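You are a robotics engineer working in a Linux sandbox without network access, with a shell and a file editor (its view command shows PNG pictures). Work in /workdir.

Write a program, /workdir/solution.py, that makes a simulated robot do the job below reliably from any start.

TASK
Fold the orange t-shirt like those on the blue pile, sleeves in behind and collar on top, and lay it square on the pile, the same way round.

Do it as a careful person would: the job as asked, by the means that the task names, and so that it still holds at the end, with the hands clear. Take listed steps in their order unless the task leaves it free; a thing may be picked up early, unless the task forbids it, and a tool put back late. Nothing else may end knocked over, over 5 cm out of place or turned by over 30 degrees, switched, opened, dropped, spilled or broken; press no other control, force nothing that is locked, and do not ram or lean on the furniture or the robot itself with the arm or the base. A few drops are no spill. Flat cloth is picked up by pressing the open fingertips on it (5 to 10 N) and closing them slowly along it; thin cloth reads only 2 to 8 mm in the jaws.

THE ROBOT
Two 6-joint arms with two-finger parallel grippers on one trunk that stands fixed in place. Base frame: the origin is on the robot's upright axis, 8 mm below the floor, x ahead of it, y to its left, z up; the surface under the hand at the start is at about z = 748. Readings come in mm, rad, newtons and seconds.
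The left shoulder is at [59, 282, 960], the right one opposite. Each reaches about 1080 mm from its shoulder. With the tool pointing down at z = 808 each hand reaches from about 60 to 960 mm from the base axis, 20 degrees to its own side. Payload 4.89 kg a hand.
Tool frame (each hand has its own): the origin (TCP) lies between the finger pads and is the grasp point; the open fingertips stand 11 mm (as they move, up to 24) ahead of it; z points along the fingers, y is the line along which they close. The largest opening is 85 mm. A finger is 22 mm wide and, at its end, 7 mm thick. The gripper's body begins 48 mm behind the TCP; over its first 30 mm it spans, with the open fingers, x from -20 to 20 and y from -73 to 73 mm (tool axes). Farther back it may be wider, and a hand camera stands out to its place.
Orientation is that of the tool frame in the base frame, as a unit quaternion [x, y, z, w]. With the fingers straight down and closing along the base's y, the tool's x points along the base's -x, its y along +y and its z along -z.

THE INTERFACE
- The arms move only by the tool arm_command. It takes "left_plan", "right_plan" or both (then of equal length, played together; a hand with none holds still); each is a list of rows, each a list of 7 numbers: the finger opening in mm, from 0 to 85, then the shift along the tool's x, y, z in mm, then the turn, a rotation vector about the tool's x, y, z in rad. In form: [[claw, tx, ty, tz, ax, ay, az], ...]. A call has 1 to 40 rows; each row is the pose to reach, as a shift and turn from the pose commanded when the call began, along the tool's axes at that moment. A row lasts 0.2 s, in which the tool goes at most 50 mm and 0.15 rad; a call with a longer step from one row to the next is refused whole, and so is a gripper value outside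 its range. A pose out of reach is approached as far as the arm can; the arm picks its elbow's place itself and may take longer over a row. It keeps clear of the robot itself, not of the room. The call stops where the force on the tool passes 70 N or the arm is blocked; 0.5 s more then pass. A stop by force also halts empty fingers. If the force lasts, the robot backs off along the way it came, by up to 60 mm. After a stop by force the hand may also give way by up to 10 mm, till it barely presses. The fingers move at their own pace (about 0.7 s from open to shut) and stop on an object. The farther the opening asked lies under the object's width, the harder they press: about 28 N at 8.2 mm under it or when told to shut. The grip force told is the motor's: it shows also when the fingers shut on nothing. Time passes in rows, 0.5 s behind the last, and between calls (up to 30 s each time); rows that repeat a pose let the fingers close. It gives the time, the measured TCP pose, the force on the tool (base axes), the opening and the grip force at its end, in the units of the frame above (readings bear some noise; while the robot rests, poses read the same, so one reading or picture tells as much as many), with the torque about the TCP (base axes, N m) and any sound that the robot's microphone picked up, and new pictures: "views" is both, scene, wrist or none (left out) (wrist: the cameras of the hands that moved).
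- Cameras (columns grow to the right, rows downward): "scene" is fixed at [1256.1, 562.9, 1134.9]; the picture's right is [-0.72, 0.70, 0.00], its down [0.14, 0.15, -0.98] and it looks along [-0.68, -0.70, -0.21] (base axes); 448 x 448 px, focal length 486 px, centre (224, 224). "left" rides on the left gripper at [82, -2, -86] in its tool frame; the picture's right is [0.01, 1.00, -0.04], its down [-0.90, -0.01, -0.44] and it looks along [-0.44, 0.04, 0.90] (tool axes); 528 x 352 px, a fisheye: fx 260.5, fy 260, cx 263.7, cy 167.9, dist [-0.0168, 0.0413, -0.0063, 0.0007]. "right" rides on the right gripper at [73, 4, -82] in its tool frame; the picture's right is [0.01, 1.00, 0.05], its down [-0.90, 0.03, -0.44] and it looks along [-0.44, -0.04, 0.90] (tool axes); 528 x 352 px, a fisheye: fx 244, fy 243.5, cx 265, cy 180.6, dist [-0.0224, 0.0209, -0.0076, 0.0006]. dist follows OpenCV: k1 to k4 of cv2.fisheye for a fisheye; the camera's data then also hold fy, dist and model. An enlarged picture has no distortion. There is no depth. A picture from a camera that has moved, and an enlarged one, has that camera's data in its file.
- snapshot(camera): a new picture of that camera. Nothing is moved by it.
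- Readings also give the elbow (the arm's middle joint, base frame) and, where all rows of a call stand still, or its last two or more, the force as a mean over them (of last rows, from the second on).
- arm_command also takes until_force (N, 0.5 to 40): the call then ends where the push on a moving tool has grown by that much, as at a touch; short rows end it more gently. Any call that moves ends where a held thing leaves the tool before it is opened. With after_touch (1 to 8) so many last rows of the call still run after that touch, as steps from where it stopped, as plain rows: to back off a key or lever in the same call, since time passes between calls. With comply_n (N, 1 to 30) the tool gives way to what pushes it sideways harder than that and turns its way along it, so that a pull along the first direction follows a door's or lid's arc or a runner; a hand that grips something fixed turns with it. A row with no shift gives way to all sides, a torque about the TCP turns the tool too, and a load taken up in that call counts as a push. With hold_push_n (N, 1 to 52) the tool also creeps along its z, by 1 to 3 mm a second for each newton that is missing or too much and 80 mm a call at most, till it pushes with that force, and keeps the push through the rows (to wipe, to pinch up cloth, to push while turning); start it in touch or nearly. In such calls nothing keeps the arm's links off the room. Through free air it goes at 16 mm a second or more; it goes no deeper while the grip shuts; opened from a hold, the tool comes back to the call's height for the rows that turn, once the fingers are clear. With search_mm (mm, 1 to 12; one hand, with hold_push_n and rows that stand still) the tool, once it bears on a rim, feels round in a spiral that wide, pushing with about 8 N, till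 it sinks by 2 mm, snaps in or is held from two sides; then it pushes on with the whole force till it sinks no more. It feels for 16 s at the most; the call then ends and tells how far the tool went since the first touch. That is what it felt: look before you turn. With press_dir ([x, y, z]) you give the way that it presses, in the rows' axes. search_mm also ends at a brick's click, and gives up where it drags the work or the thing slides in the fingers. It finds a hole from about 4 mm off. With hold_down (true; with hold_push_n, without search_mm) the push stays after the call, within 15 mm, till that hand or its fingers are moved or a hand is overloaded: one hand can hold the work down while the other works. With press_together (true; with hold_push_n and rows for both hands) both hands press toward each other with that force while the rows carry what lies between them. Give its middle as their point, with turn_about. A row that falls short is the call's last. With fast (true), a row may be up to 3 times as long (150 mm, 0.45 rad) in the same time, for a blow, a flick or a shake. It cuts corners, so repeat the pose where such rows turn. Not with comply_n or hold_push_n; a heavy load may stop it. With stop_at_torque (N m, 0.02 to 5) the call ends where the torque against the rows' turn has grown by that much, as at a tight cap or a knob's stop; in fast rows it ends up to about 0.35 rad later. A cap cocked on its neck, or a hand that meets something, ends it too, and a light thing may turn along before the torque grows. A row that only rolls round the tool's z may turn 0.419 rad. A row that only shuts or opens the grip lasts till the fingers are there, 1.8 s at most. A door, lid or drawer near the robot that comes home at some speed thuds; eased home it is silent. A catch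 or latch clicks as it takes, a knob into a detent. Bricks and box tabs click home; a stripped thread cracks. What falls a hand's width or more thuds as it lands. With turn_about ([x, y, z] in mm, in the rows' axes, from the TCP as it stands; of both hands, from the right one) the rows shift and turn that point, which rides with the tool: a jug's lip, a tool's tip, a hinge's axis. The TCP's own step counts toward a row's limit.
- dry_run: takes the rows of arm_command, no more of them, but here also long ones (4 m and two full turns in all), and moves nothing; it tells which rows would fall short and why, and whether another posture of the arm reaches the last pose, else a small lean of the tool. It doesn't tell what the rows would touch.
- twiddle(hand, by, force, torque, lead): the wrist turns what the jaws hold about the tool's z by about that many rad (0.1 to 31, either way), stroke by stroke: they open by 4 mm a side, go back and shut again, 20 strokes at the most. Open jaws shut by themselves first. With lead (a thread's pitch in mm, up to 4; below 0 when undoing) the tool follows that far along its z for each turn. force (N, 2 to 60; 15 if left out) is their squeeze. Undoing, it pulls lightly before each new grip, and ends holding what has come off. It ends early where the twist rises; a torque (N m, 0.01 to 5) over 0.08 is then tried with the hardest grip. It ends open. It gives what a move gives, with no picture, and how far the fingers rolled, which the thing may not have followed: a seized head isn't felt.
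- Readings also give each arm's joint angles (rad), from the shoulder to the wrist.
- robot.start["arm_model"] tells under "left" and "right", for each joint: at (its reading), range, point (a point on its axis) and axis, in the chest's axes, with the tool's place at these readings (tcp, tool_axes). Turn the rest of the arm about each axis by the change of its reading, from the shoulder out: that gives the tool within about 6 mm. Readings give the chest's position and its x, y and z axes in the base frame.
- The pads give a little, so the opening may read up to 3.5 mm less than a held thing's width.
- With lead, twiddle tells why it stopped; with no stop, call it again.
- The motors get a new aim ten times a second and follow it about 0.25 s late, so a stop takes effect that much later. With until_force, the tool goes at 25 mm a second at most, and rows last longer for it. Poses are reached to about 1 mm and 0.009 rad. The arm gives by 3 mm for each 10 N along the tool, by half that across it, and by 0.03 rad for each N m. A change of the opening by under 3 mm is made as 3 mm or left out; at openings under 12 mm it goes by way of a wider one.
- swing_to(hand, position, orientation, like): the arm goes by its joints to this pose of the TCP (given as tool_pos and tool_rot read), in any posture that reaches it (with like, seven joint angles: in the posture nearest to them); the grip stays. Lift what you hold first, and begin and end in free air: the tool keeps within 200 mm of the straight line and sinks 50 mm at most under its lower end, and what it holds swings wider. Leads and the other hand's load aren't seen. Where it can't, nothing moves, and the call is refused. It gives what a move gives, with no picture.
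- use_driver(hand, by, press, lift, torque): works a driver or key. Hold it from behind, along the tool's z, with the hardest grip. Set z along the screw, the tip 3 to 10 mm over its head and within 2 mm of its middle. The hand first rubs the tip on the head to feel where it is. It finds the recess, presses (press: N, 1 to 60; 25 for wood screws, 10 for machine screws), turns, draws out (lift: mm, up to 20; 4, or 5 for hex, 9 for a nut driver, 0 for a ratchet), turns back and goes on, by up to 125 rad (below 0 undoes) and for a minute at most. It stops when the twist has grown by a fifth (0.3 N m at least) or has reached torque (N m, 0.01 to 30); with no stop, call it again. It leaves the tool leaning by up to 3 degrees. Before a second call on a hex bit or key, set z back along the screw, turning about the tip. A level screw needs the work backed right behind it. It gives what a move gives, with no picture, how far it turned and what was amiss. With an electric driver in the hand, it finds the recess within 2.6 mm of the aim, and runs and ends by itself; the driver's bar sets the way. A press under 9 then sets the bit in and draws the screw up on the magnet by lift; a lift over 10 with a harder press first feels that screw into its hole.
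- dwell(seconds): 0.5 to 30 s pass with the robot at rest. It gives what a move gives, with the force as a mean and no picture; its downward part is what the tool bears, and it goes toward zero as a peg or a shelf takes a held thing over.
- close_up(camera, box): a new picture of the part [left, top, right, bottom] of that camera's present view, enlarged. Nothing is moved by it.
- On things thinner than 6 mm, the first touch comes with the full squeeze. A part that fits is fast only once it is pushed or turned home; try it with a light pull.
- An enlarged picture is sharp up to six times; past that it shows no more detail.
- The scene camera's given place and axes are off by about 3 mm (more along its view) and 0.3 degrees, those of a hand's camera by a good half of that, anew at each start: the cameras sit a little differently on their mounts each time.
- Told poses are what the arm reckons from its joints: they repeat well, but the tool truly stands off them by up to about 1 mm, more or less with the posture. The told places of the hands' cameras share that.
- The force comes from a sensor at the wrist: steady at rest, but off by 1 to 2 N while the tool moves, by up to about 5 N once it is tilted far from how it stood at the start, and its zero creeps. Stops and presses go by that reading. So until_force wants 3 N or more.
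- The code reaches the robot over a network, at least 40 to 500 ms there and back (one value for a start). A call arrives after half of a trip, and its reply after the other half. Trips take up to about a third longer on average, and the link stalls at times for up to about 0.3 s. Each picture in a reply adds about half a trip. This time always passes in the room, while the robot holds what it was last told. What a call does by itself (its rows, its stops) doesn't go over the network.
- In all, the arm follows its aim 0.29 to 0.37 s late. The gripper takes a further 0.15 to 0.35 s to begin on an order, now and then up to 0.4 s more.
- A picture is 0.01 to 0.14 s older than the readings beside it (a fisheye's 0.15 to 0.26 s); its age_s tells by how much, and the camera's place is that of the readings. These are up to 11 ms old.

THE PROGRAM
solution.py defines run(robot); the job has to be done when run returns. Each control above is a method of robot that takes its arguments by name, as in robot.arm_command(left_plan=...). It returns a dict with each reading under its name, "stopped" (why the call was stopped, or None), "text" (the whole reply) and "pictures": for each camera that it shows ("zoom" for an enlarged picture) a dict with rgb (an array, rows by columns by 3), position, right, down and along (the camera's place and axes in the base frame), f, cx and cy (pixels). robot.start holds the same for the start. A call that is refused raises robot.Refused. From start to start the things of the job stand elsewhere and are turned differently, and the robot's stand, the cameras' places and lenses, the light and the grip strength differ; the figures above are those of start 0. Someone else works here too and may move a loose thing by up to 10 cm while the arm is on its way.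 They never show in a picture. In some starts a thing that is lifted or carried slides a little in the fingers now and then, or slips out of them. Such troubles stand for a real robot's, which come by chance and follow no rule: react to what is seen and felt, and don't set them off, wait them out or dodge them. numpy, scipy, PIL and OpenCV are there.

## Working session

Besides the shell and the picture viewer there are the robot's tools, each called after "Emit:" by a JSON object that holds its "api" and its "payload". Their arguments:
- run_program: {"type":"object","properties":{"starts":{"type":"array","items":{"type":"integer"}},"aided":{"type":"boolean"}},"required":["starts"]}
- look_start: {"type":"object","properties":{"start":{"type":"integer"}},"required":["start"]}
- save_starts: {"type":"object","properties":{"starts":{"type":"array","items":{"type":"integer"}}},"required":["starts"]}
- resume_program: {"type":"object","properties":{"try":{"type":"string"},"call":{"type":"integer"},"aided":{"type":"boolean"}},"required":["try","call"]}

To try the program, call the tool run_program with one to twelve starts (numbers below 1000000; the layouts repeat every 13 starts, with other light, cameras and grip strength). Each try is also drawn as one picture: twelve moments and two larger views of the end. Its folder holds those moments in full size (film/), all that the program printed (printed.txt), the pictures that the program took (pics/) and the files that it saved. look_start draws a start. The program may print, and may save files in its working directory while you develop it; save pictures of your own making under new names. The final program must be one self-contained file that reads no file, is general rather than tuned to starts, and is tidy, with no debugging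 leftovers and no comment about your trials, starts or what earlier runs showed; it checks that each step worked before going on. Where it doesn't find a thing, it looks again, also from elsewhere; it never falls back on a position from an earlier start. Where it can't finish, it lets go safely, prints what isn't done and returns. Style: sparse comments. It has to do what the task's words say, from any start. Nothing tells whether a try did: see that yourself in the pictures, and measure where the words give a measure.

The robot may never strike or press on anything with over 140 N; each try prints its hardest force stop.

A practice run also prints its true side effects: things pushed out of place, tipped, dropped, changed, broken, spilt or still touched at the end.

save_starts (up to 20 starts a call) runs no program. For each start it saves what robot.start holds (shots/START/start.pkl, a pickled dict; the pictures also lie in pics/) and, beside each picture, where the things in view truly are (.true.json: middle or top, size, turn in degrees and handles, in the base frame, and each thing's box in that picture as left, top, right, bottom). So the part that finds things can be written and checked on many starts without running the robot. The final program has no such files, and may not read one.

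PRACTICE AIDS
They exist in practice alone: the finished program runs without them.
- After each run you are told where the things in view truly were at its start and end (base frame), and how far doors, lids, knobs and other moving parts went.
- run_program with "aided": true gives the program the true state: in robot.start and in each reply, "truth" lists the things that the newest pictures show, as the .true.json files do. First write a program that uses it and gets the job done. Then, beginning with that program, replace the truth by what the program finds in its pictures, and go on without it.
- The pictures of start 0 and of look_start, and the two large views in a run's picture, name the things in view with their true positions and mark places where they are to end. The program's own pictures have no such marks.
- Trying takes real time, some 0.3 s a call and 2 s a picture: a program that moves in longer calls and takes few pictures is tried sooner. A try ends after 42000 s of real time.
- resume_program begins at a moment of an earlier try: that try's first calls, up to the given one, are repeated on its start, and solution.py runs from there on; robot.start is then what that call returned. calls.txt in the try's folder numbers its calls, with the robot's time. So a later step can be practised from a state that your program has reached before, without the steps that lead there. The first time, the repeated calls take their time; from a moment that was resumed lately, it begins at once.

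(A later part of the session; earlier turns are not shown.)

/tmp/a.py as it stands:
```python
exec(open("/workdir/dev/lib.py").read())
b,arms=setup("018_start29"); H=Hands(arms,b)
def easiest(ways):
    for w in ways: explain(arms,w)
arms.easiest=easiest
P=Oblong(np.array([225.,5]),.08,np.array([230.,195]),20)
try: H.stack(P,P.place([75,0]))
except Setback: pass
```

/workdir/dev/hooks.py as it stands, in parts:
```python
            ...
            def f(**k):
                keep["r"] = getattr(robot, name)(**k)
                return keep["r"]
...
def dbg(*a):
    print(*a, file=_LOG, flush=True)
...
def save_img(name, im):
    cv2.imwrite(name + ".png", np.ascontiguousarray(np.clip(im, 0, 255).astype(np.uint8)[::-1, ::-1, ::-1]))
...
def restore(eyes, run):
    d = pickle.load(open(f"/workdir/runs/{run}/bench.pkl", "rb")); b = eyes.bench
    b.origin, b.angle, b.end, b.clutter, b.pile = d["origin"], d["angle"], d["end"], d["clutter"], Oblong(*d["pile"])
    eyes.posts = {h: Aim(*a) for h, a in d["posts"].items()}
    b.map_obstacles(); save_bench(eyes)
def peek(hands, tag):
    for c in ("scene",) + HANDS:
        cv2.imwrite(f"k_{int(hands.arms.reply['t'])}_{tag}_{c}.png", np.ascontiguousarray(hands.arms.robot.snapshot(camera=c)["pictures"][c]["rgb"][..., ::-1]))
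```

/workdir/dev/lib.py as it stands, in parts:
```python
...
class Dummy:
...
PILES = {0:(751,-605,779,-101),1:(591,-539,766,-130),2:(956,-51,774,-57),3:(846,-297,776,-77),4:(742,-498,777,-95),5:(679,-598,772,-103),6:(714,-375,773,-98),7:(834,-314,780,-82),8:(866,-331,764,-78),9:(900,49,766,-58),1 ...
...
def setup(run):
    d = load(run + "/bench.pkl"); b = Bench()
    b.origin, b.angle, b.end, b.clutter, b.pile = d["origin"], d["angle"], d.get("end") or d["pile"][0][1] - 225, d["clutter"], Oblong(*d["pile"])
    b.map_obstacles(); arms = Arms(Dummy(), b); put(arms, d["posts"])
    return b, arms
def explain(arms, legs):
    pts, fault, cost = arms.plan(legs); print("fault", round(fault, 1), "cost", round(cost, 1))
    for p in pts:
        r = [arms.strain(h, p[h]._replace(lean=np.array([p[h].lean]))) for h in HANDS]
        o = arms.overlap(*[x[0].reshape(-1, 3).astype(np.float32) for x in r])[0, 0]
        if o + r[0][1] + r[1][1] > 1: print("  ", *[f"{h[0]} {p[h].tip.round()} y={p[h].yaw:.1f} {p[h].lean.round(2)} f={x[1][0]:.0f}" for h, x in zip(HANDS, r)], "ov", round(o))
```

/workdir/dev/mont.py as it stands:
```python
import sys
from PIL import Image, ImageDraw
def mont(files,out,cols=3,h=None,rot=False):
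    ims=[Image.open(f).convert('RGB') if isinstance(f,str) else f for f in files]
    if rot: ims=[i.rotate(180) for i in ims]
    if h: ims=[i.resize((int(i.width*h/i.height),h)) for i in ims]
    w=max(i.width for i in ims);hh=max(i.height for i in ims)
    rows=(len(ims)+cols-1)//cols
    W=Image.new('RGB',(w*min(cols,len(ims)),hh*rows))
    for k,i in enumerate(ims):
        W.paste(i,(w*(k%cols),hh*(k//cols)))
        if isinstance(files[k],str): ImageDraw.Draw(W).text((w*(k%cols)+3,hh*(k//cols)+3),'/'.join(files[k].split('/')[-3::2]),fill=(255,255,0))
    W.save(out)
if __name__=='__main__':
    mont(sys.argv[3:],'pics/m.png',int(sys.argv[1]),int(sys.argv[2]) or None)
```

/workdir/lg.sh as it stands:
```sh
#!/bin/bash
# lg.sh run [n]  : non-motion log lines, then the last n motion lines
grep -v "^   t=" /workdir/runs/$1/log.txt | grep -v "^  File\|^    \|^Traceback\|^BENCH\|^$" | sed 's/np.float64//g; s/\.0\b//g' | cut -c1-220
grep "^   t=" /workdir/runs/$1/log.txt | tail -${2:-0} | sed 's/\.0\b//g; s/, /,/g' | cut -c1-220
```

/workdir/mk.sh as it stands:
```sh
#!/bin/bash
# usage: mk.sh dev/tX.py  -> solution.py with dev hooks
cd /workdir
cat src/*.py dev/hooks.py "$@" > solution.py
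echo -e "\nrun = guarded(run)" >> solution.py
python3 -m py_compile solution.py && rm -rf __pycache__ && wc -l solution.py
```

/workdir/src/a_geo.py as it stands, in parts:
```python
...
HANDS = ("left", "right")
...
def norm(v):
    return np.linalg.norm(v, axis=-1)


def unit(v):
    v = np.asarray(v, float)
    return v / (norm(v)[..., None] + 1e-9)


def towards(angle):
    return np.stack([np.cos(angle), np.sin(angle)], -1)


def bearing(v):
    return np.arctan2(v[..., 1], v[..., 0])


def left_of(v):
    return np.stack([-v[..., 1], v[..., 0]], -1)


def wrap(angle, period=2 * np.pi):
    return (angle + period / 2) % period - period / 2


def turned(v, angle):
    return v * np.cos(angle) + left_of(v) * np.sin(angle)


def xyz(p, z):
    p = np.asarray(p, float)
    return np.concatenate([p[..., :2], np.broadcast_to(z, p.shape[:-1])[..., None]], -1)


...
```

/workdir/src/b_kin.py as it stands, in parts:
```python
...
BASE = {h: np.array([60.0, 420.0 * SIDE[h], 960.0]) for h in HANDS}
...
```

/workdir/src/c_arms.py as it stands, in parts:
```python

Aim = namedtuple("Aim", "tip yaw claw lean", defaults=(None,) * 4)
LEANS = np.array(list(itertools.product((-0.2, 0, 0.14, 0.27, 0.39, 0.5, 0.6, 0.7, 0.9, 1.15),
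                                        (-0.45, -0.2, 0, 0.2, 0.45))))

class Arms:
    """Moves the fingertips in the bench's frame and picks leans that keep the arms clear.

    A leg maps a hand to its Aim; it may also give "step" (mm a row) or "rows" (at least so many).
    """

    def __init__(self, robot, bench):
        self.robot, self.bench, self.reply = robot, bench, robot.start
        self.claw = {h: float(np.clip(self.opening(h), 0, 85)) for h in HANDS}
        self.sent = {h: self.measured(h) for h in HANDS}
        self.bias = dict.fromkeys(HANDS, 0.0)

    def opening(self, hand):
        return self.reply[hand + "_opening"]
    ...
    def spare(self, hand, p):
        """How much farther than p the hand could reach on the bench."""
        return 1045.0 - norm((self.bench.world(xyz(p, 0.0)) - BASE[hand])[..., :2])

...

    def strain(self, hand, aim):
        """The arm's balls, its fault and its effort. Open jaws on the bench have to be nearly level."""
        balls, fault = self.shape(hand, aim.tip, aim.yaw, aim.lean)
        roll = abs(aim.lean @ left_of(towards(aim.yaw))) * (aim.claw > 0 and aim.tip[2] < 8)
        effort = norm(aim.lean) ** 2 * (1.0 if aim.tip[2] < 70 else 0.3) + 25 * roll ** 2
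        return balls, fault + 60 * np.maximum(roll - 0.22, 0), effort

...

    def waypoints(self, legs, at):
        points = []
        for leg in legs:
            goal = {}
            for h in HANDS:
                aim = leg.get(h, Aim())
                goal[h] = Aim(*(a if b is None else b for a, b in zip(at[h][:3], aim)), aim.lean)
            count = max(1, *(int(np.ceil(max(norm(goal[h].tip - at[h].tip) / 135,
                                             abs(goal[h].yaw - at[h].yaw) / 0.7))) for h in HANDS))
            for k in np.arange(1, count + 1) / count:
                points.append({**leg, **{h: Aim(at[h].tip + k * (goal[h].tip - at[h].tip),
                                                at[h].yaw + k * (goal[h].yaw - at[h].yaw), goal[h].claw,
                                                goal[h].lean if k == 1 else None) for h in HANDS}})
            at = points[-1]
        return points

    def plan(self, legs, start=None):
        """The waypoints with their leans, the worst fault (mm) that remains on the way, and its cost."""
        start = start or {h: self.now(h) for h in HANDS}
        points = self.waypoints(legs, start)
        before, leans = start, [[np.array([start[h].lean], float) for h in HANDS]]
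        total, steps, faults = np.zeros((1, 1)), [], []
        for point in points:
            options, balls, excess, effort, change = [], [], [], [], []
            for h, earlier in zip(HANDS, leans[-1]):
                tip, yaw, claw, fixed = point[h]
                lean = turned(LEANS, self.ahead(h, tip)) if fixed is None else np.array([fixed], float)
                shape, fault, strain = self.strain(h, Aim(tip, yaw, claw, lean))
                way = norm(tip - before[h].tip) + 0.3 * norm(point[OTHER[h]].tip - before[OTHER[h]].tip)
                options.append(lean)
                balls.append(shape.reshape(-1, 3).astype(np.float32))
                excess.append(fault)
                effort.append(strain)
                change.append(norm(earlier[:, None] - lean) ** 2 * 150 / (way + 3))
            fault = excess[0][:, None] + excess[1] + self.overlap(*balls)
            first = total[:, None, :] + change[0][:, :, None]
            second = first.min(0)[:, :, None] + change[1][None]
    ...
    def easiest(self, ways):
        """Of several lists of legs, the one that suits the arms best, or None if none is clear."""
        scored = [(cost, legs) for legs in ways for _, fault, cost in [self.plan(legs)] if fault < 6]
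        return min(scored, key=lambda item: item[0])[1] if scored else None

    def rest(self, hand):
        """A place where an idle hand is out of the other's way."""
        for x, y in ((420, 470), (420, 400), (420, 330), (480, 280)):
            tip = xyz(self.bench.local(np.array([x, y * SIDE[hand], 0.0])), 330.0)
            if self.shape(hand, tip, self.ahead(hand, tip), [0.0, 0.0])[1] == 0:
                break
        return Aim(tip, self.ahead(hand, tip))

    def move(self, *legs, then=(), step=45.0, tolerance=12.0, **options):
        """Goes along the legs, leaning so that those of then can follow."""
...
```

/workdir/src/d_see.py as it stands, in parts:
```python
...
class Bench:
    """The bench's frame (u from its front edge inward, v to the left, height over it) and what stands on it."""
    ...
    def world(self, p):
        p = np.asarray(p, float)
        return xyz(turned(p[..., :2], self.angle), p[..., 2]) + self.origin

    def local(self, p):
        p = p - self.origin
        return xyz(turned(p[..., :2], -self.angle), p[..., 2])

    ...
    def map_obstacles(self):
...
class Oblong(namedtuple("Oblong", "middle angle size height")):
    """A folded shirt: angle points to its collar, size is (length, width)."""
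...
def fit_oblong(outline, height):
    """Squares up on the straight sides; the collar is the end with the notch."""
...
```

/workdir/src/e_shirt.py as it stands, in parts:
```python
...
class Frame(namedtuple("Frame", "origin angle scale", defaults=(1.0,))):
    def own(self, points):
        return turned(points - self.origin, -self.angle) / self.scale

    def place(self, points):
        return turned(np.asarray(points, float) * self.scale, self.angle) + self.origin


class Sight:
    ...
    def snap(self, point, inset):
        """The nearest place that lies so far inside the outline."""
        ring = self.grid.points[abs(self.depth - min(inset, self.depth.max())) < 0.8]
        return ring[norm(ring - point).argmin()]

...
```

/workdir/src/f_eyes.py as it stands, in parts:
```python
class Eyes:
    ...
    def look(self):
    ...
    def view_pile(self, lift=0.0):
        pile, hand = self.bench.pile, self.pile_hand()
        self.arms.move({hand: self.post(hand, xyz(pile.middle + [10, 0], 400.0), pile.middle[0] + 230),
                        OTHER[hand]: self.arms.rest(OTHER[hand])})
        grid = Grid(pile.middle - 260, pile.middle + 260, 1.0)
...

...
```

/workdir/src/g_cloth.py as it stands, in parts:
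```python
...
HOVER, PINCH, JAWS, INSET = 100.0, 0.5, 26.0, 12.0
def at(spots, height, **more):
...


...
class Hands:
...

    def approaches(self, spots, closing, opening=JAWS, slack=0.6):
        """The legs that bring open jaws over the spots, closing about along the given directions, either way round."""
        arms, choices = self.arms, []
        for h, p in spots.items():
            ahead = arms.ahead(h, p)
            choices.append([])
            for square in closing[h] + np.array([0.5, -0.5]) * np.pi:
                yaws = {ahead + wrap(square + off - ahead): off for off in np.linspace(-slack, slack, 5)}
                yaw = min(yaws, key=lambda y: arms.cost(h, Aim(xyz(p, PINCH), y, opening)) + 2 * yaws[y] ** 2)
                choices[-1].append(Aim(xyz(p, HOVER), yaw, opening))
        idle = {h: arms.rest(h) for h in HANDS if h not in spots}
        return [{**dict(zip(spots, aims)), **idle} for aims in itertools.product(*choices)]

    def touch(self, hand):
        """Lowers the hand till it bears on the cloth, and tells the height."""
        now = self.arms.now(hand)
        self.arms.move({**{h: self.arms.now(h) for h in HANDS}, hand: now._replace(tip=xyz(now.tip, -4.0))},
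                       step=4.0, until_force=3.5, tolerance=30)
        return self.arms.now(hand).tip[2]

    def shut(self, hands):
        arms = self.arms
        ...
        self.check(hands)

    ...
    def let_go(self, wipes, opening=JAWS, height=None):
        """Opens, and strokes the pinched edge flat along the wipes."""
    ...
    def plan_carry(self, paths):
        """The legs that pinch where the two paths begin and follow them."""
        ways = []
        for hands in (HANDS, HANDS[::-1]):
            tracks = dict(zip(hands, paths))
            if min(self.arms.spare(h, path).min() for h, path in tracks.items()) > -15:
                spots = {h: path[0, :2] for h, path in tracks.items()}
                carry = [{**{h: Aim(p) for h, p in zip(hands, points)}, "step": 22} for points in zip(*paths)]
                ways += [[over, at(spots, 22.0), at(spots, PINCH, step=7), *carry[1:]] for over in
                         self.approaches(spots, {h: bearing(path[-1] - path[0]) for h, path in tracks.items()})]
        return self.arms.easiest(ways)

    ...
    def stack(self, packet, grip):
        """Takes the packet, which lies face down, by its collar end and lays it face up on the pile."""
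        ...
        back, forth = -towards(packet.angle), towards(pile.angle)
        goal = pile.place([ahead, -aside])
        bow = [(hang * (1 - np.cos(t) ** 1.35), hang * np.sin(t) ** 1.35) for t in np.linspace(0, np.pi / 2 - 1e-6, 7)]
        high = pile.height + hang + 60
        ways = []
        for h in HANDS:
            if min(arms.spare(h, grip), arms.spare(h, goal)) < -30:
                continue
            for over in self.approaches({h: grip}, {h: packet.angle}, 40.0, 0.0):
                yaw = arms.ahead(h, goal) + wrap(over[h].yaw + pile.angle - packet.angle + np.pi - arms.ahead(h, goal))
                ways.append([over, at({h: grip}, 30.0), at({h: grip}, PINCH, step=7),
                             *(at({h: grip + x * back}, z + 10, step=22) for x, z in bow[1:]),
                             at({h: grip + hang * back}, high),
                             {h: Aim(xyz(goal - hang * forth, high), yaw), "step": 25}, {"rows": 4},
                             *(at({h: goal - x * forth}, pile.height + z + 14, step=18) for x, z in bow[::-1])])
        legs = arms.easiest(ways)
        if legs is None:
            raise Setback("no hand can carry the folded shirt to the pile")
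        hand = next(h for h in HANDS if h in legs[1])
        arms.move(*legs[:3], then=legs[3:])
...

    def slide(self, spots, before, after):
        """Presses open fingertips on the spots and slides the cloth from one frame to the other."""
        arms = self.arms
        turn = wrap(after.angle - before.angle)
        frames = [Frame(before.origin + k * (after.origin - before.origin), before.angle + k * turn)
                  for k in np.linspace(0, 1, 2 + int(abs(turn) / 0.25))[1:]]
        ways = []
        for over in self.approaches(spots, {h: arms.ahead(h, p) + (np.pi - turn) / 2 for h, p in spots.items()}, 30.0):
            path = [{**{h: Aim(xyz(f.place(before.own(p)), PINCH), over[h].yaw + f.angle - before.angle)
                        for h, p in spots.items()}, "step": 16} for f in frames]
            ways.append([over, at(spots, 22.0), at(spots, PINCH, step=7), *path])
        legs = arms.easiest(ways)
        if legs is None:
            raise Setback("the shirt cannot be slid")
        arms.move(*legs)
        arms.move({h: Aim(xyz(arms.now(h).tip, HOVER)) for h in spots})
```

View /workdir/pics/m.png

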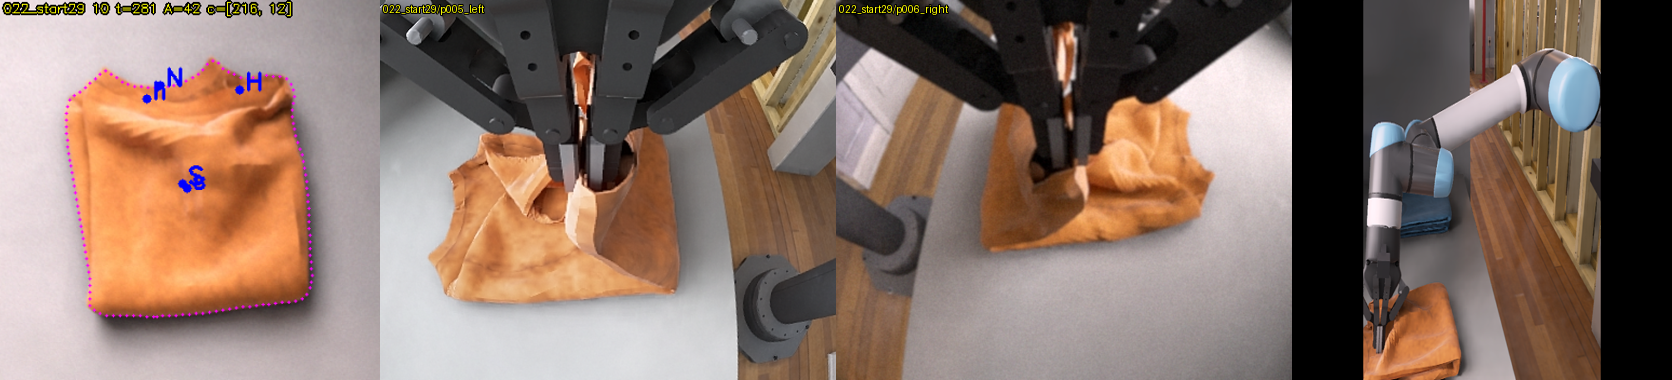

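```bash
cd /workdir && python3 - <<'EOF'
p='src/c_arms.py';s=open(p).read()
s=s.replace('''Aim = namedtuple("Aim", "tip yaw claw lean", defaults=(None,) * 4)''','''Aim = namedtuple("Aim", "tip yaw claw lean dip", defaults=(None,) * 5)''')
s=s.replace('''

class Arms:''','''PINCH_LEANS = np.array(list(itertools.product(np.linspace(-0.72, 0.72, 13), (-0.07, 0, 0.07, 0.14))))


class Arms:''')
s=s.replace('''(at least so many).
''','''(at least so many).
    An Aim with a dip is a pinch: its jaws roll only as far as that lean, which lowers the outer finger.
''')
a=s.index("    def strain(");b=s.index("    def waypoints(")
s=s[:a]+'''    def postures(self, hand, aim):
        """The leans that serve the aim, each with the arm's balls, its fault and its effort."""
        effort = 0.0
        if aim.lean is not None:
            lean = np.array([aim.lean], float)
        elif aim.dip is None:
            lean = turned(LEANS, self.ahead(hand, aim.tip))
        else:
            roll = aim.dip @ left_of(towards(aim.yaw))
            lean = turned(PINCH_LEANS * [1, np.copysign(1, roll)] + [0, roll], aim.yaw)
            effort = 60 * PINCH_LEANS[:, 1] ** 2
        return lean, *self.shape(hand, aim.tip, aim.yaw, lean), effort + norm(lean) ** 2 * (1.0 if aim.tip[2] < 70 else 0.3)

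    def cost(self, hand, aim):
        _, _, fault, effort = self.postures(hand, aim)
        return (2.0 * fault + effort).min()

'''+s[b:]
s=s.replace("""zip(at[h][:3], aim)), aim.lean)""","""zip(at[h][:3], aim)), *aim[3:])""")
s=s.replace("""goal[h].lean if k == 1 else None) for h in HANDS}})""","""*goal[h][3:] if k == 1 else ()) for h in HANDS}})""")
s=s.replace("""                tip, yaw, claw, fixed = point[h]
                lean = turned(LEANS, self.ahead(h, tip)) if fixed is None else np.array([fixed], float)
                shape, fault, strain = self.strain(h, Aim(tip, yaw, claw, lean))
                way = norm(tip - before""","""                lean, shape, fault, strain = self.postures(h, point[h])
                way = norm(point[h].tip - before""")
open(p,'w').write(s)

p='src/g_cloth.py';s=open(p).read()
a=s.index("    def approaches(");b=s.index("    def touch(")
s=s[:a]+'''    def approaches(self, spots, inward, opening=JAWS, dip=0.12, slack=np.pi / 2):
        """Ways to set open jaws on the spots, if possible so that they close across the cloth's edge."""
        arms, choices = self.arms, []
        for h, p in spots.items():
            ahead = arms.ahead(h, p)
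            choices.append([])
            for square in bearing(inward[h]) + np.array([0.5, -0.5]) * np.pi:
                aims = [(Aim(xyz(p, PINCH), ahead + wrap(square + off - ahead), opening, None, dip * inward[h]), off)
                        for off in np.linspace(-slack, slack, 9)]
                choices[-1].append(min(aims, key=lambda item: arms.cost(h, item[0]) + 2 * item[1] ** 2)[0])
        idle = {h: arms.rest(h) for h in HANDS if h not in spots}
        return [[{**{h: Aim(xyz(a.tip, HOVER), a.yaw, opening) for h, a in zip(spots, aims)}, **idle},
                 {h: a._replace(tip=xyz(a.tip, 28.0)) for h, a in zip(spots, aims)},
                 {**dict(zip(spots, aims)), "step": 7}] for aims in itertools.product(*choices)]

'''+s[b:]
s=s.replace("""                ways += [[over, at(spots, 22.0), at(spots, PINCH, step=7), *carry[1:]] for over in
                         self.approaches(spots, {h: bearing(path[-1] - path[0]) for h, path in tracks.items()})]
""","""                inward = {h: unit((path[-1] - path[-3])[:2]) for h, path in tracks.items()}
                ways += [down + carry[1:] for down in self.approaches(spots, inward)]
""")
s=s.replace("""            for over in self.approaches({h: grip}, {h: packet.angle}, 40.0, 0.0):
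                yaw = arms.ahead(h, goal) + wrap(over[h].yaw""","""            for down in self.approaches({h: grip}, {h: back}, 40.0, 0.2, 0.0):
                yaw = arms.ahead(h, goal) + wrap(down[0][h].yaw""").replace("""ways.append([over, at({h: grip}, 30.0), at({h: grip}, PINCH, step=7),
                             *(at""","""ways.append([*down, *(at""")
s=s.replace("""        for over in self.approaches(spots, {h: arms.ahead(h, p) + (np.pi - turn) / 2 for h, p in spots.items()}, 30.0):
            path = [{**{h: Aim(xyz(f.place(before.own(p)), PINCH), over[h].yaw + f.angle - before.angle)""","""        across = {h: towards(arms.ahead(h, p) + (np.pi - turn) / 2) for h, p in spots.items()}
        for down in self.approaches(spots, across, dip=0.0):
            path = [{**{h: Aim(xyz(f.place(before.own(p)), 3.0), down[0][h].yaw + f.angle - before.angle)""").replace("ways.append([over, at(spots, 22.0), at(spots, PINCH, step=7), *path])","ways.append(down + path)")
open(p,'w').write(s)
EOF
python3 - <<'EOF'
p='/workdir/dev/lib.py';s=open(p).read()
s=s.replace("r = [arms.strain(h, p[h]._replace(lean=np.array([p[h].lean]))) for h in HANDS]","r = [arms.postures(h, p[h])[1:] for h in HANDS]")
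open(p,'w').write(s)
EOF
cat > dev/t5.py <<'EOF'

def run(robot):
    bench = Bench(); arms = Arms(robot, bench); eyes = Eyes(robot, arms, bench); hands = Hands(arms, bench)
    restore(eyes, "018_start29")
    s = eyes.look()
    packet = fit_oblong(s.outline, 20.0); dbg(packet)
    grip = s.snap(packet.place([packet.size[0] / 2 - 40, 0]), 16.0)
    hands.stack(packet, grip)
    grid, rgb, seen = eyes.view_pile(12.0)
    save_img("final", rgb)
EOF
./mk.sh dev/t5.py; python3 /tmp/a.py; tail -9 runs/022_start29/calls.txt | tr '\n' ';'
```

```text
1017 solution.py
fault 53.9 cost 217.5
   l [-78. 437. 330.] y=0.3 [0. 0.] f=0 r [300.  11.  28.] y=-1.5 [-0.19  0.71] f=54 ov 0
   l [-78. 437. 330.] y=0.3 [0. 0.] f=0 r [300.  11.   0.] y=-1.5 [-0.19  0.71] f=53 ov 0
fault 53.9 cost 217.5
   l [-78. 437. 330.] y=0.3 [0. 0.] f=0 r [300.  11.  28.] y=1.7 [-0.19  0.71] f=54 ov 0
   l [-78. 437. 330.] y=0.3 [0. 0.] f=0 r [300.  11.   0.] y=1.7 [-0.19  0.71] f=53 ov 0
122 276.8 s arm_command;123 280.9 s arm_command;124 281.1 s snapshot;125 281.3 s snapshot;126 283.9 s dwell;127 284.0 s close_up;128 284.4 s close_up;129 290.0 s arm_command;130 291.6 s arm_command;
```

```bash
cd /workdir && cat > /tmp/a.py <<'EOF'
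exec(open("/workdir/dev/lib.py").read())
EDGE={0:(-.20,666),1:(-.72,611),2:(.53,583),3:(.18,571),4:(-.10,591),5:(-.26,614),6:(-.14,568),7:(.11,591),8:(.18,589),9:(.52,592),10:(-.20,654),11:(-.07,568),12:(-.17,632)}
for k,(an,off) in EDGE.items():
    b=Bench(); b.angle=an; b.origin=xyz(off*towards(an),PILES[k][2]-31)
    c=b.local(np.array(PILES[k][:3],float)); b.origin=b.world([0,c[1]+380,0]); c=b.local(np.array(PILES[k][:3],float))
    b.pile=Oblong(c[:2],0.03,np.array([225.,186]),40.); b.end=c[1]-225; b.map_obstacles(); arms=Arms(Dummy(),b)
    out=[]
    for h in HANDS:
        g=b.pile.place([75,0])
        cp=min(arms.cost(h,Aim(xyz(g,55),arms.ahead(h,g)+wrap(y-arms.ahead(h,g)),0.)) for y in (-1.57,1.57))
        cs=[min(arms.cost(h,Aim(np.array([210.,v,.5]),arms.ahead(h,[210,v])+wrap(y-arms.ahead(h,[210,v])),40.,None,np.array([-.2,0]))) for y in (-1.57,1.57)) for v in (0,-80,-160)]
        out.append(f"{h[0]} base{b.local(BASE[h])[:2].round()} pile sp={arms.spare(h,g):.0f} c={cp:.1f} pinch {np.round(cs,1)}")
    print(k,*out)
EOF
python3 /tmp/a.py
```

```text
0 l base[-691.  487.] pile sp=-244 c=407.0 pinch [140.2 198.9 269.3] r base[-524. -336.] pile sp=255 c=0.0 pinch [0. 0. 0.]
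1 l base[-843.   -9.] pile sp=-121 c=167.0 pinch [349.3 349.8 347.5] r base[-289. -641.] pile sp=433 c=0.2 pinch [0. 0. 0.]
2 l base[-319.  479.] pile sp=-7 c=0.5 pinch [0. 0. 0.] r base[-744. -245.] pile sp=2 c=0.4 pinch [150.6 147.9 150.3]
3 l base[-437.  466.] pile sp=-64 c=45.3 pinch [0.  0.  0.1] r base[-587. -360.] pile sp=175 c=0.0 pinch [0.1 0.  0. ]
4 l base[-573.  465.] pile sp=-149 c=214.9 pinch [ 0.3  0.6 40.2] r base[-489. -370.] pile sp=284 c=0.0 pinch [0. 0. 0.]
5 l base[-664.  445.] pile sp=-200 c=321.6 pinch [ 62.5 116.2 182.4] r base[-448. -367.] pile sp=326 c=0.0 pinch [0. 0. 0.]
6 l base[-567.  316.] pile sp=-39 c=3.4 pinch [0.  0.1 0.3] r base[-450. -516.] pile sp=316 c=0.0 pinch [0. 0. 0.]
7 l base[-485.  435.] pile sp=-70 c=55.2 pinch [0.  0.  0.2] r base[-577. -400.] pile sp=189 c=0.0 pinch [0.1 0.  0. ]
8 l base[-455.  503.] pile sp=-101 c=123.5 pinch [0.  0.1 0.3] r base[-605. -323.] pile sp=159 c=0.0 pinch [0.1 0.  0. ]
9 l base[-331.  359.] pile sp=82 c=0.1 pinch [0. 0. 0.] r base[-749. -370.] pile sp=8 c=0.4 pinch [192.2 168.1 158.3]
10 l base[-679.  418.] pile sp=-198 c=315.3 pinch [ 76.3 124.6 185.8] r base[-512. -405.] pile sp=257 c=0.0 pinch [0. 0. 0.]
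11 l base[-538.  545.] pile sp=-190 c=301.2 pinch [ 0.3  0.8 69.4] r base[-479. -293.] pile sp=279 c=0.0 pinch [0. 0. 0.]
12 l base[-644.  523.] pile sp=-246 c=412.9 pinch [ 77.7 145.1 223.8] r base[-502. -305.] pile sp=259 c=0.0 pinch [0. 0. 0.]
```

```bash
cd /workdir && python3 - <<'EOF'
p='src/g_cloth.py';s=open(p).read()
a=s.index("    def slide(")
s=s[:a]+'''    def plan_slide(self, spots, before, after):
        \"\"\"The legs that press open fingertips on the spots and slide the cloth from one frame to the other.\"\"\"
        turn = wrap(after.angle - before.angle)
        frames = [Frame(before.origin + k * (after.origin - before.origin), before.angle + k * turn)
                  for k in np.linspace(0, 1, 2 + int(abs(turn) / 0.25))[1:]]
        across = {h: towards(self.arms.ahead(h, p) + (np.pi - turn) / 2) for h, p in spots.items()}
        return [down + [{**{h: Aim(xyz(f.place(before.own(p)), PINCH), down[0][h].yaw + f.angle - before.angle)
                            for h, p in spots.items()}, "step": 16} for f in frames]
                for down in self.approaches(spots, across, dip=0.0)]

    def slide(self, legs):
        arms = self.arms
        hands = [h for h in HANDS if h in legs[1]]
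        arms.move(*legs[:2], then=legs[2:])
        heights = {h: self.touch(h) - 2.0 for h in hands}
        arms.move(*({**leg, **{h: leg[h]._replace(tip=xyz(leg[h].tip, heights[h])) for h in hands}} for leg in legs[2:]),
                  {h: Aim(xyz(legs[-1][h].tip, HOVER + 20)) for h in hands})
'''
open(p,'w').write(s)
EOF
cat > dev/t5.py <<'EOF'

def run(robot):
    bench = Bench(); arms = Arms(robot, bench); eyes = Eyes(robot, arms, bench); hands = Hands(arms, bench)
    restore(eyes, "018_start29")
    s = eyes.look()
    packet = fit_oblong(s.outline, 20.0); dbg(packet)
    f = Frame(packet.middle, 0.0)
    hands.slide(arms.easiest(hands.plan_slide({"right": packet.place([-80, 0])}, f, Frame(f.origin + [-88, -10], 0.0))))
    s = eyes.look()
    packet = fit_oblong(s.outline, 20.0); dbg(packet)
    grip = s.snap(packet.place([packet.size[0] / 2 - 40, 0]), 16.0)
    hands.stack(packet, grip)
    grid, rgb, seen = eyes.view_pile(12.0)
    save_img("final", rgb)
EOF
./mk.sh dev/t5.py
```

```text
1021 solution.py
```

Emit:
{"api": "resume_program", "payload": {"try": "022_start29", "call": 123, "aided": true}}

```text
start 29: the program ran to its end; ended at 340 s after 30 calls; force stops 0; side effects: none; picture: runs/023_start29/film.png
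truly, at the start (base frame, mm): orange t-shirt middle [759.0, 43.0, 773.0], its own corners (two of the hem, then the upper outer ends) [[778.0, 43.0, 748.0], [728.0, 87.0, 748.0], [695.0, 114.0, 752.0], [845.0, -5.0, 748.0]], the middle of its top edge [722.0, 152.0, 748.0], 24% lying open; folded blue t-shirt middle [845.0, -293.0, 778.0], turned -78.0 degrees; folded blue t-shirt middle [857.0, -299.0, 757.0], turned -81.0 degrees; shade ring middle [565.0, 413.0, 756.0], turned 20.0 degrees; shade ring middle [687.0, 388.0, 756.0], turned -22.0 degrees
truly, at the end (base frame, mm): orange t-shirt middle [842.0, -291.0, 808.0], its own corners (two of the hem, then the upper outer ends) [[905.0, -205.0, 803.0], [947.0, -301.0, 813.0], [850.0, -279.0, 807.0], [846.0, -289.0, 804.0]], the middle of its top edge [949.0, -280.0, 805.0], 25% lying open; shade ring middle [565.0, 413.0, 756.0], turned 20.0 degrees; folded blue t-shirt middle [846.0, -297.0, 778.0], turned -77.0 degrees; folded blue t-shirt middle [857.0, -300.0, 757.0], turned -81.0 degrees; enamel shade middle [648.0, 552.0, 760.0], turned 16.0 degrees; shade ring middle [687.0, 388.0, 756.0], turned -22.0 degrees
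```

```bash
cd /workdir; ./lg.sh 023_start29 11 | sed 's/ l: .* r:/ r:/';  python3 dev/looks.py 1 400 '023*' 1 - && cp pics/m.png /tmp/l.png && python3 dev/mont.py 3 380 /tmp/l.png runs/023_start29/k_*hang_{scene,right}.png runs/023_start29/k_*laid_{scene,right}.png runs/023_start29/final.png 2>&1 | tail -1
```

```text
LOOK 4 area 42427 open 0.29 [[305, -33, 20], [296, 50, 4], [221, 17, 12], [217, 13, 18], [309, 37, 2]]
Oblong(middle=array([216.05815818,  11.12878204]), angle=(0.10325752591758386), size=array([225.25918355, 209.83674413]), height=20)
LOOK 8 area 42930 open 0.29 [[222, -42, 21], [212, 40, 5], [137, 8, 13], [134, 5, 18], [226, 29, 2]]
Oblong(middle=array([130.42058599,   2.12706169]), angle=(0.12273067883886579), size=array([231.20934882, 207.48787115]), height=20)
   t=292 real=346 n=8 r: [138,3.2,4.8] y=0.29 ln=[-0,-0] e=0 F=[-0.2,0.2,2.4] o=26.1 
   t=294.8 real=383 n=10 r: [48.1,-7.3,119.6] y=0.30 ln=[0,0] e=0.5 F=[0.3,-0.1,-0.3] o=26.1 
   t=298.2 real=385 n=12 r: [39.9,-150.5,529.5] y=-0.00 ln=[0.26,-0] e=0.7 F=[0.3,0.8,-1.9] o=85 
   t=307.1 real=405 n=19 r: [210,13,0.5] y=-1.45 ln=[-0.16,0.22] e=1.1 F=[-0.2,0.1,2.6] o=40.2 
   t=312.8 real=469 n=1 r: [210,13,0.5] y=-1.45 ln=[-0.16,0.22] e=2.1 F=[-0.7,0.1,4.3] o=3.9 
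   t=317.5 real=540 n=19 r: [15.6,-11,296.4] y=-1.45 ln=[0,0] e=0.7 F=[0.6,0.1,-1.1] o=3.5 
   t=328.2 real=704 n=40 r: [188.8,-401.3,186.9] y=1.61 ln=[0,0] e=1.1 F=[-0.4,0.1,-0.3] o=3.1 
   t=331.8 real=773 n=10 r: [273.4,-397.8,54.5] y=1.61 ln=[0,0] e=1.5 F=[-0.5,-0.3,1.2] o=3.1 
   t=334.1 real=820 n=1 r: [273.4,-397.8,54.5] y=1.61 ln=[0,0] e=1.6 F=[-0.3,0,0.4] o=26.5 
   t=336.1 real=853 n=5 r: [303.6,-395.8,144.2] y=1.61 ln=[0.14,-0.03] e=0.8 F=[0.6,0.1,-1] o=26.5 
   t=339.6 real=864 n=13 r: [173.3,-400.3,399.8] y=0.00 ln=[0.06,0] e=0.4 F=[0.8,0.5,-0.4] o=85 
```

View /workdir/pics/m.png

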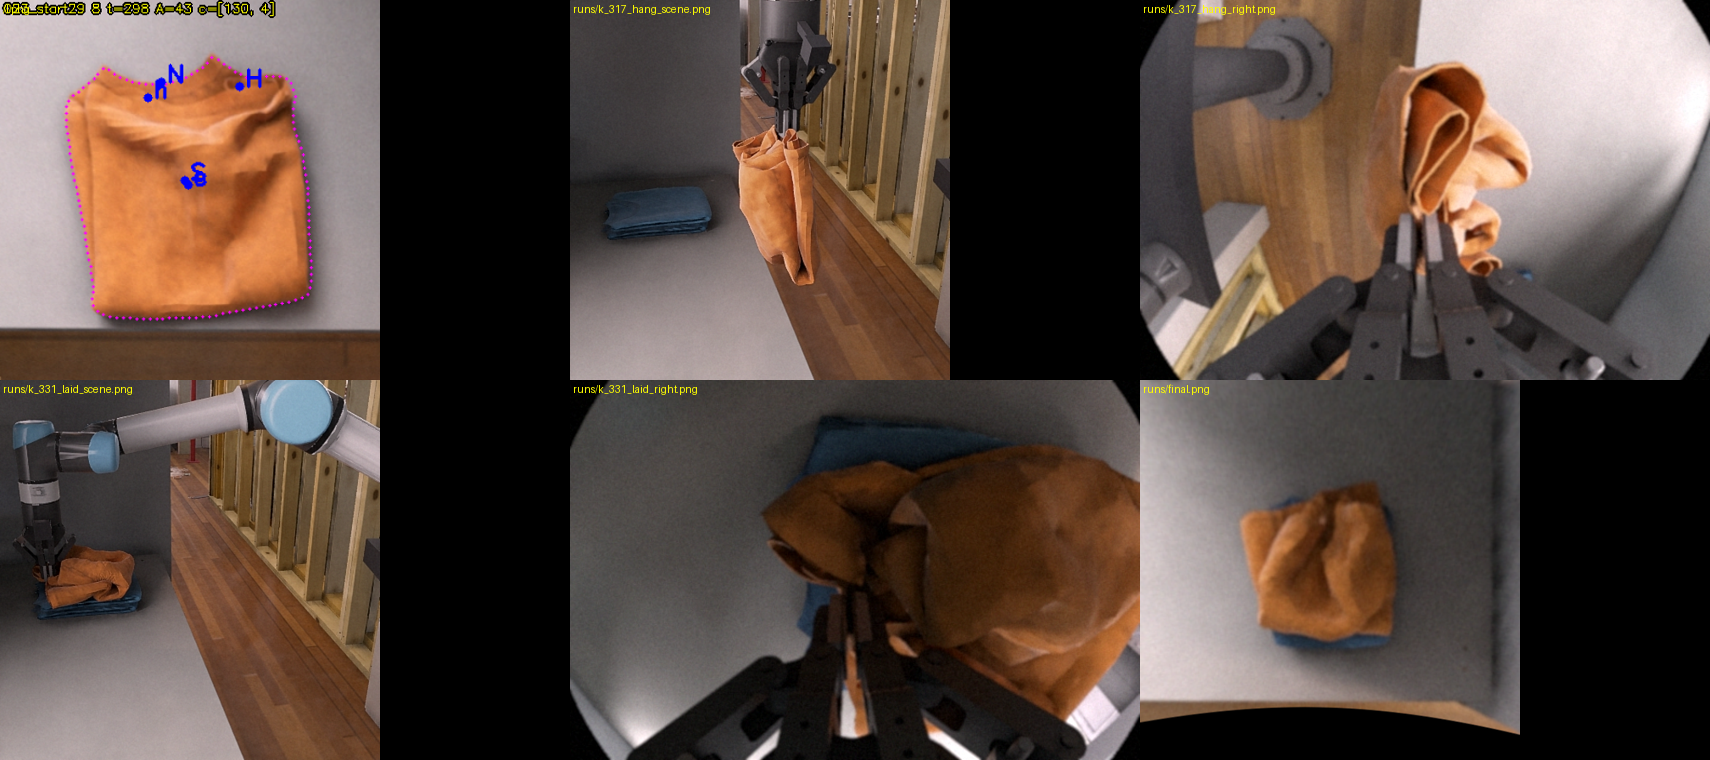

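```bash
cd /workdir
cat > dev/t5.py <<'EOF'

def run(robot):
    bench = Bench(); arms = Arms(robot, bench); eyes = Eyes(robot, arms, bench); hands = Hands(arms, bench)
    restore(eyes, "018_start29")
    s = eyes.look(); pile = bench.pile
    packet = fit_oblong(s.outline, 20.0); dbg(packet)
    grip = s.snap(packet.place([0, -100]), 16.0)
    goal = pile.place(packet.own(grip))
    inward = left_of(towards(packet.angle)); h = "right"
    ways = []
    for down in hands.approaches({h: grip}, {h: inward}, 46.0, 0.28, 0.0):
        yaw = down[0][h].yaw + pile.angle - packet.angle
        ways.append(down + [{h: Aim(xyz(goal + d * left_of(towards(pile.angle)), z), yaw, None, None, 0.28 * inward), "step": 16} for d, z in ((300, 60), (225, pile.height + 55), (150, pile.height + 50), (50, pile.height + 22), (0, pile.height + 12))])
    legs = arms.easiest(ways)
    arms.move(*legs[:3], then=legs[3:]); hands.shut([h])
    arms.move(*legs[3:5], then=legs[5:]); peek(hands, "a")
    arms.move(*legs[5:]); peek(hands, "b")
    hands.let_go({h: -12 * inward}, 40.0)
    grid, rgb, seen = eyes.view_pile(12.0)
    save_img("final", rgb[90:-90, 90:-90]); peek(hands, "c")
EOF
./mk.sh dev/t5.py
```

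```text
1027 solution.py
```

Emit:
{"api": "resume_program", "payload": {"try": "022_start29", "call": 123, "aided": true}}

```text
start 29: the program ran to its end; ended at 286 s after 6 calls; force stops 0; side effects: none; picture: runs/024_start29/film.png
truly, at the start (base frame, mm): orange t-shirt middle [759.0, 43.0, 773.0], its own corners (two of the hem, then the upper outer ends) [[778.0, 43.0, 748.0], [728.0, 87.0, 748.0], [695.0, 114.0, 752.0], [845.0, -5.0, 748.0]], the middle of its top edge [722.0, 152.0, 748.0], 24% lying open; folded blue t-shirt middle [845.0, -293.0, 778.0], turned -78.0 degrees; folded blue t-shirt middle [857.0, -299.0, 757.0], turned -81.0 degrees; shade ring middle [565.0, 413.0, 756.0], turned 20.0 degrees; shade ring middle [687.0, 388.0, 756.0], turned -22.0 degrees
truly, at the end (base frame, mm): orange t-shirt middle [776.0, 104.0, 760.0], its own corners (two of the hem, then the upper outer ends) [[884.0, 80.0, 767.0], [860.0, 160.0, 751.0], [792.0, 114.0, 759.0], [789.0, 109.0, 765.0]], the middle of its top edge [875.0, 150.0, 749.0], 29% lying open
EXC TypeError 'NoneType' object is not subscriptable ['run:1020']
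```

```bash
cd /workdir; ./lg.sh 024_start29 7 | sed 's/ l: .* r:/ r:/'; python3 dev/mont.py 4 400 runs/024_start29/k_*_scene.png runs/024_start29/final.png 2>&1 | tail -1
```

```text
LOOK 4 area 42401 open 0.29 [[305, -33, 20], [296, 50, 4], [221, 17, 12], [217, 13, 18], [309, 37, 2]]
Oblong(middle=array([216.03365293,  10.99835611]), angle=(0.1044185493347527), size=array([224.98571531, 209.67045417]), height=20)
TypeError: 'NoneType' object is not subscriptable
   t=282 real=10 n=1 r: [40.2,-150.3,529.6] y=0.00 ln=[0.26,0] e=0.6 F=[0,0,-0.7] o=85 
FileNotFoundError: [Errno 2] No such file or directory: 'runs/024_start29/k_*_scene.png'
```

```bash
cd /workdir && sed -i 's/, yaw, None, None, 0.28 \* inward)/, yaw)/' dev/t5.py && ./mk.sh dev/t5.py && cat > /tmp/a.py <<'EOF'
exec(open("/workdir/dev/lib.py").read())
b,arms=setup("018_start29"); hands=Hands(arms,b); pile=b.pile
packet=Oblong(np.array([216.,11]),.1,np.array([225.,209]),20)
grip=packet.place([0,-87]);goal = pile.place(packet.own(grip))
inward = left_of(towards(packet.angle)); h = "right"
for down in hands.approaches({h: grip}, {h: inward}, 46.0, 0.28, 0.0):
    yaw = down[0][h].yaw + pile.angle - packet.angle
    explain(arms,down + [{h: Aim(xyz(goal + d * left_of(towards(pile.angle)), z), yaw), "step": 16} for d, z in ((300, 60), (225, pile.height + 55), (150, pile.height + 50), (50, pile.height + 22), (0, pile.height + 12))])
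EOF
python3 /tmp/a.py
```

```text
1027 solution.py
fault 16.9 cost 100.6
   l [-78. 437. 330.] y=0.3 [0. 0.] f=0 r [225. -76. 100.] y=3.2 [1.05 0.65] f=2 ov 0
   l [-78. 437. 330.] y=0.3 [0. 0.] f=0 r [225. -76.  28.] y=3.2 [0.67 0.49] f=17 ov 0
   l [-78. 437. 330.] y=0.3 [0. 0.] f=0 r [225. -76.   0.] y=3.2 [0.67 0.49] f=17 ov 0
   l [-78. 437. 330.] y=0.3 [0. 0.] f=0 r [ 184. -187.   60.] y=3.2 [-0.17 -0.46] f=8 ov 0
   l [-78. 437. 330.] y=0.3 [0. 0.] f=0 r [ 187. -262.   95.] y=3.2 [-0.18  0.46] f=1 ov 0
fault 0.0 cost 0.5
```

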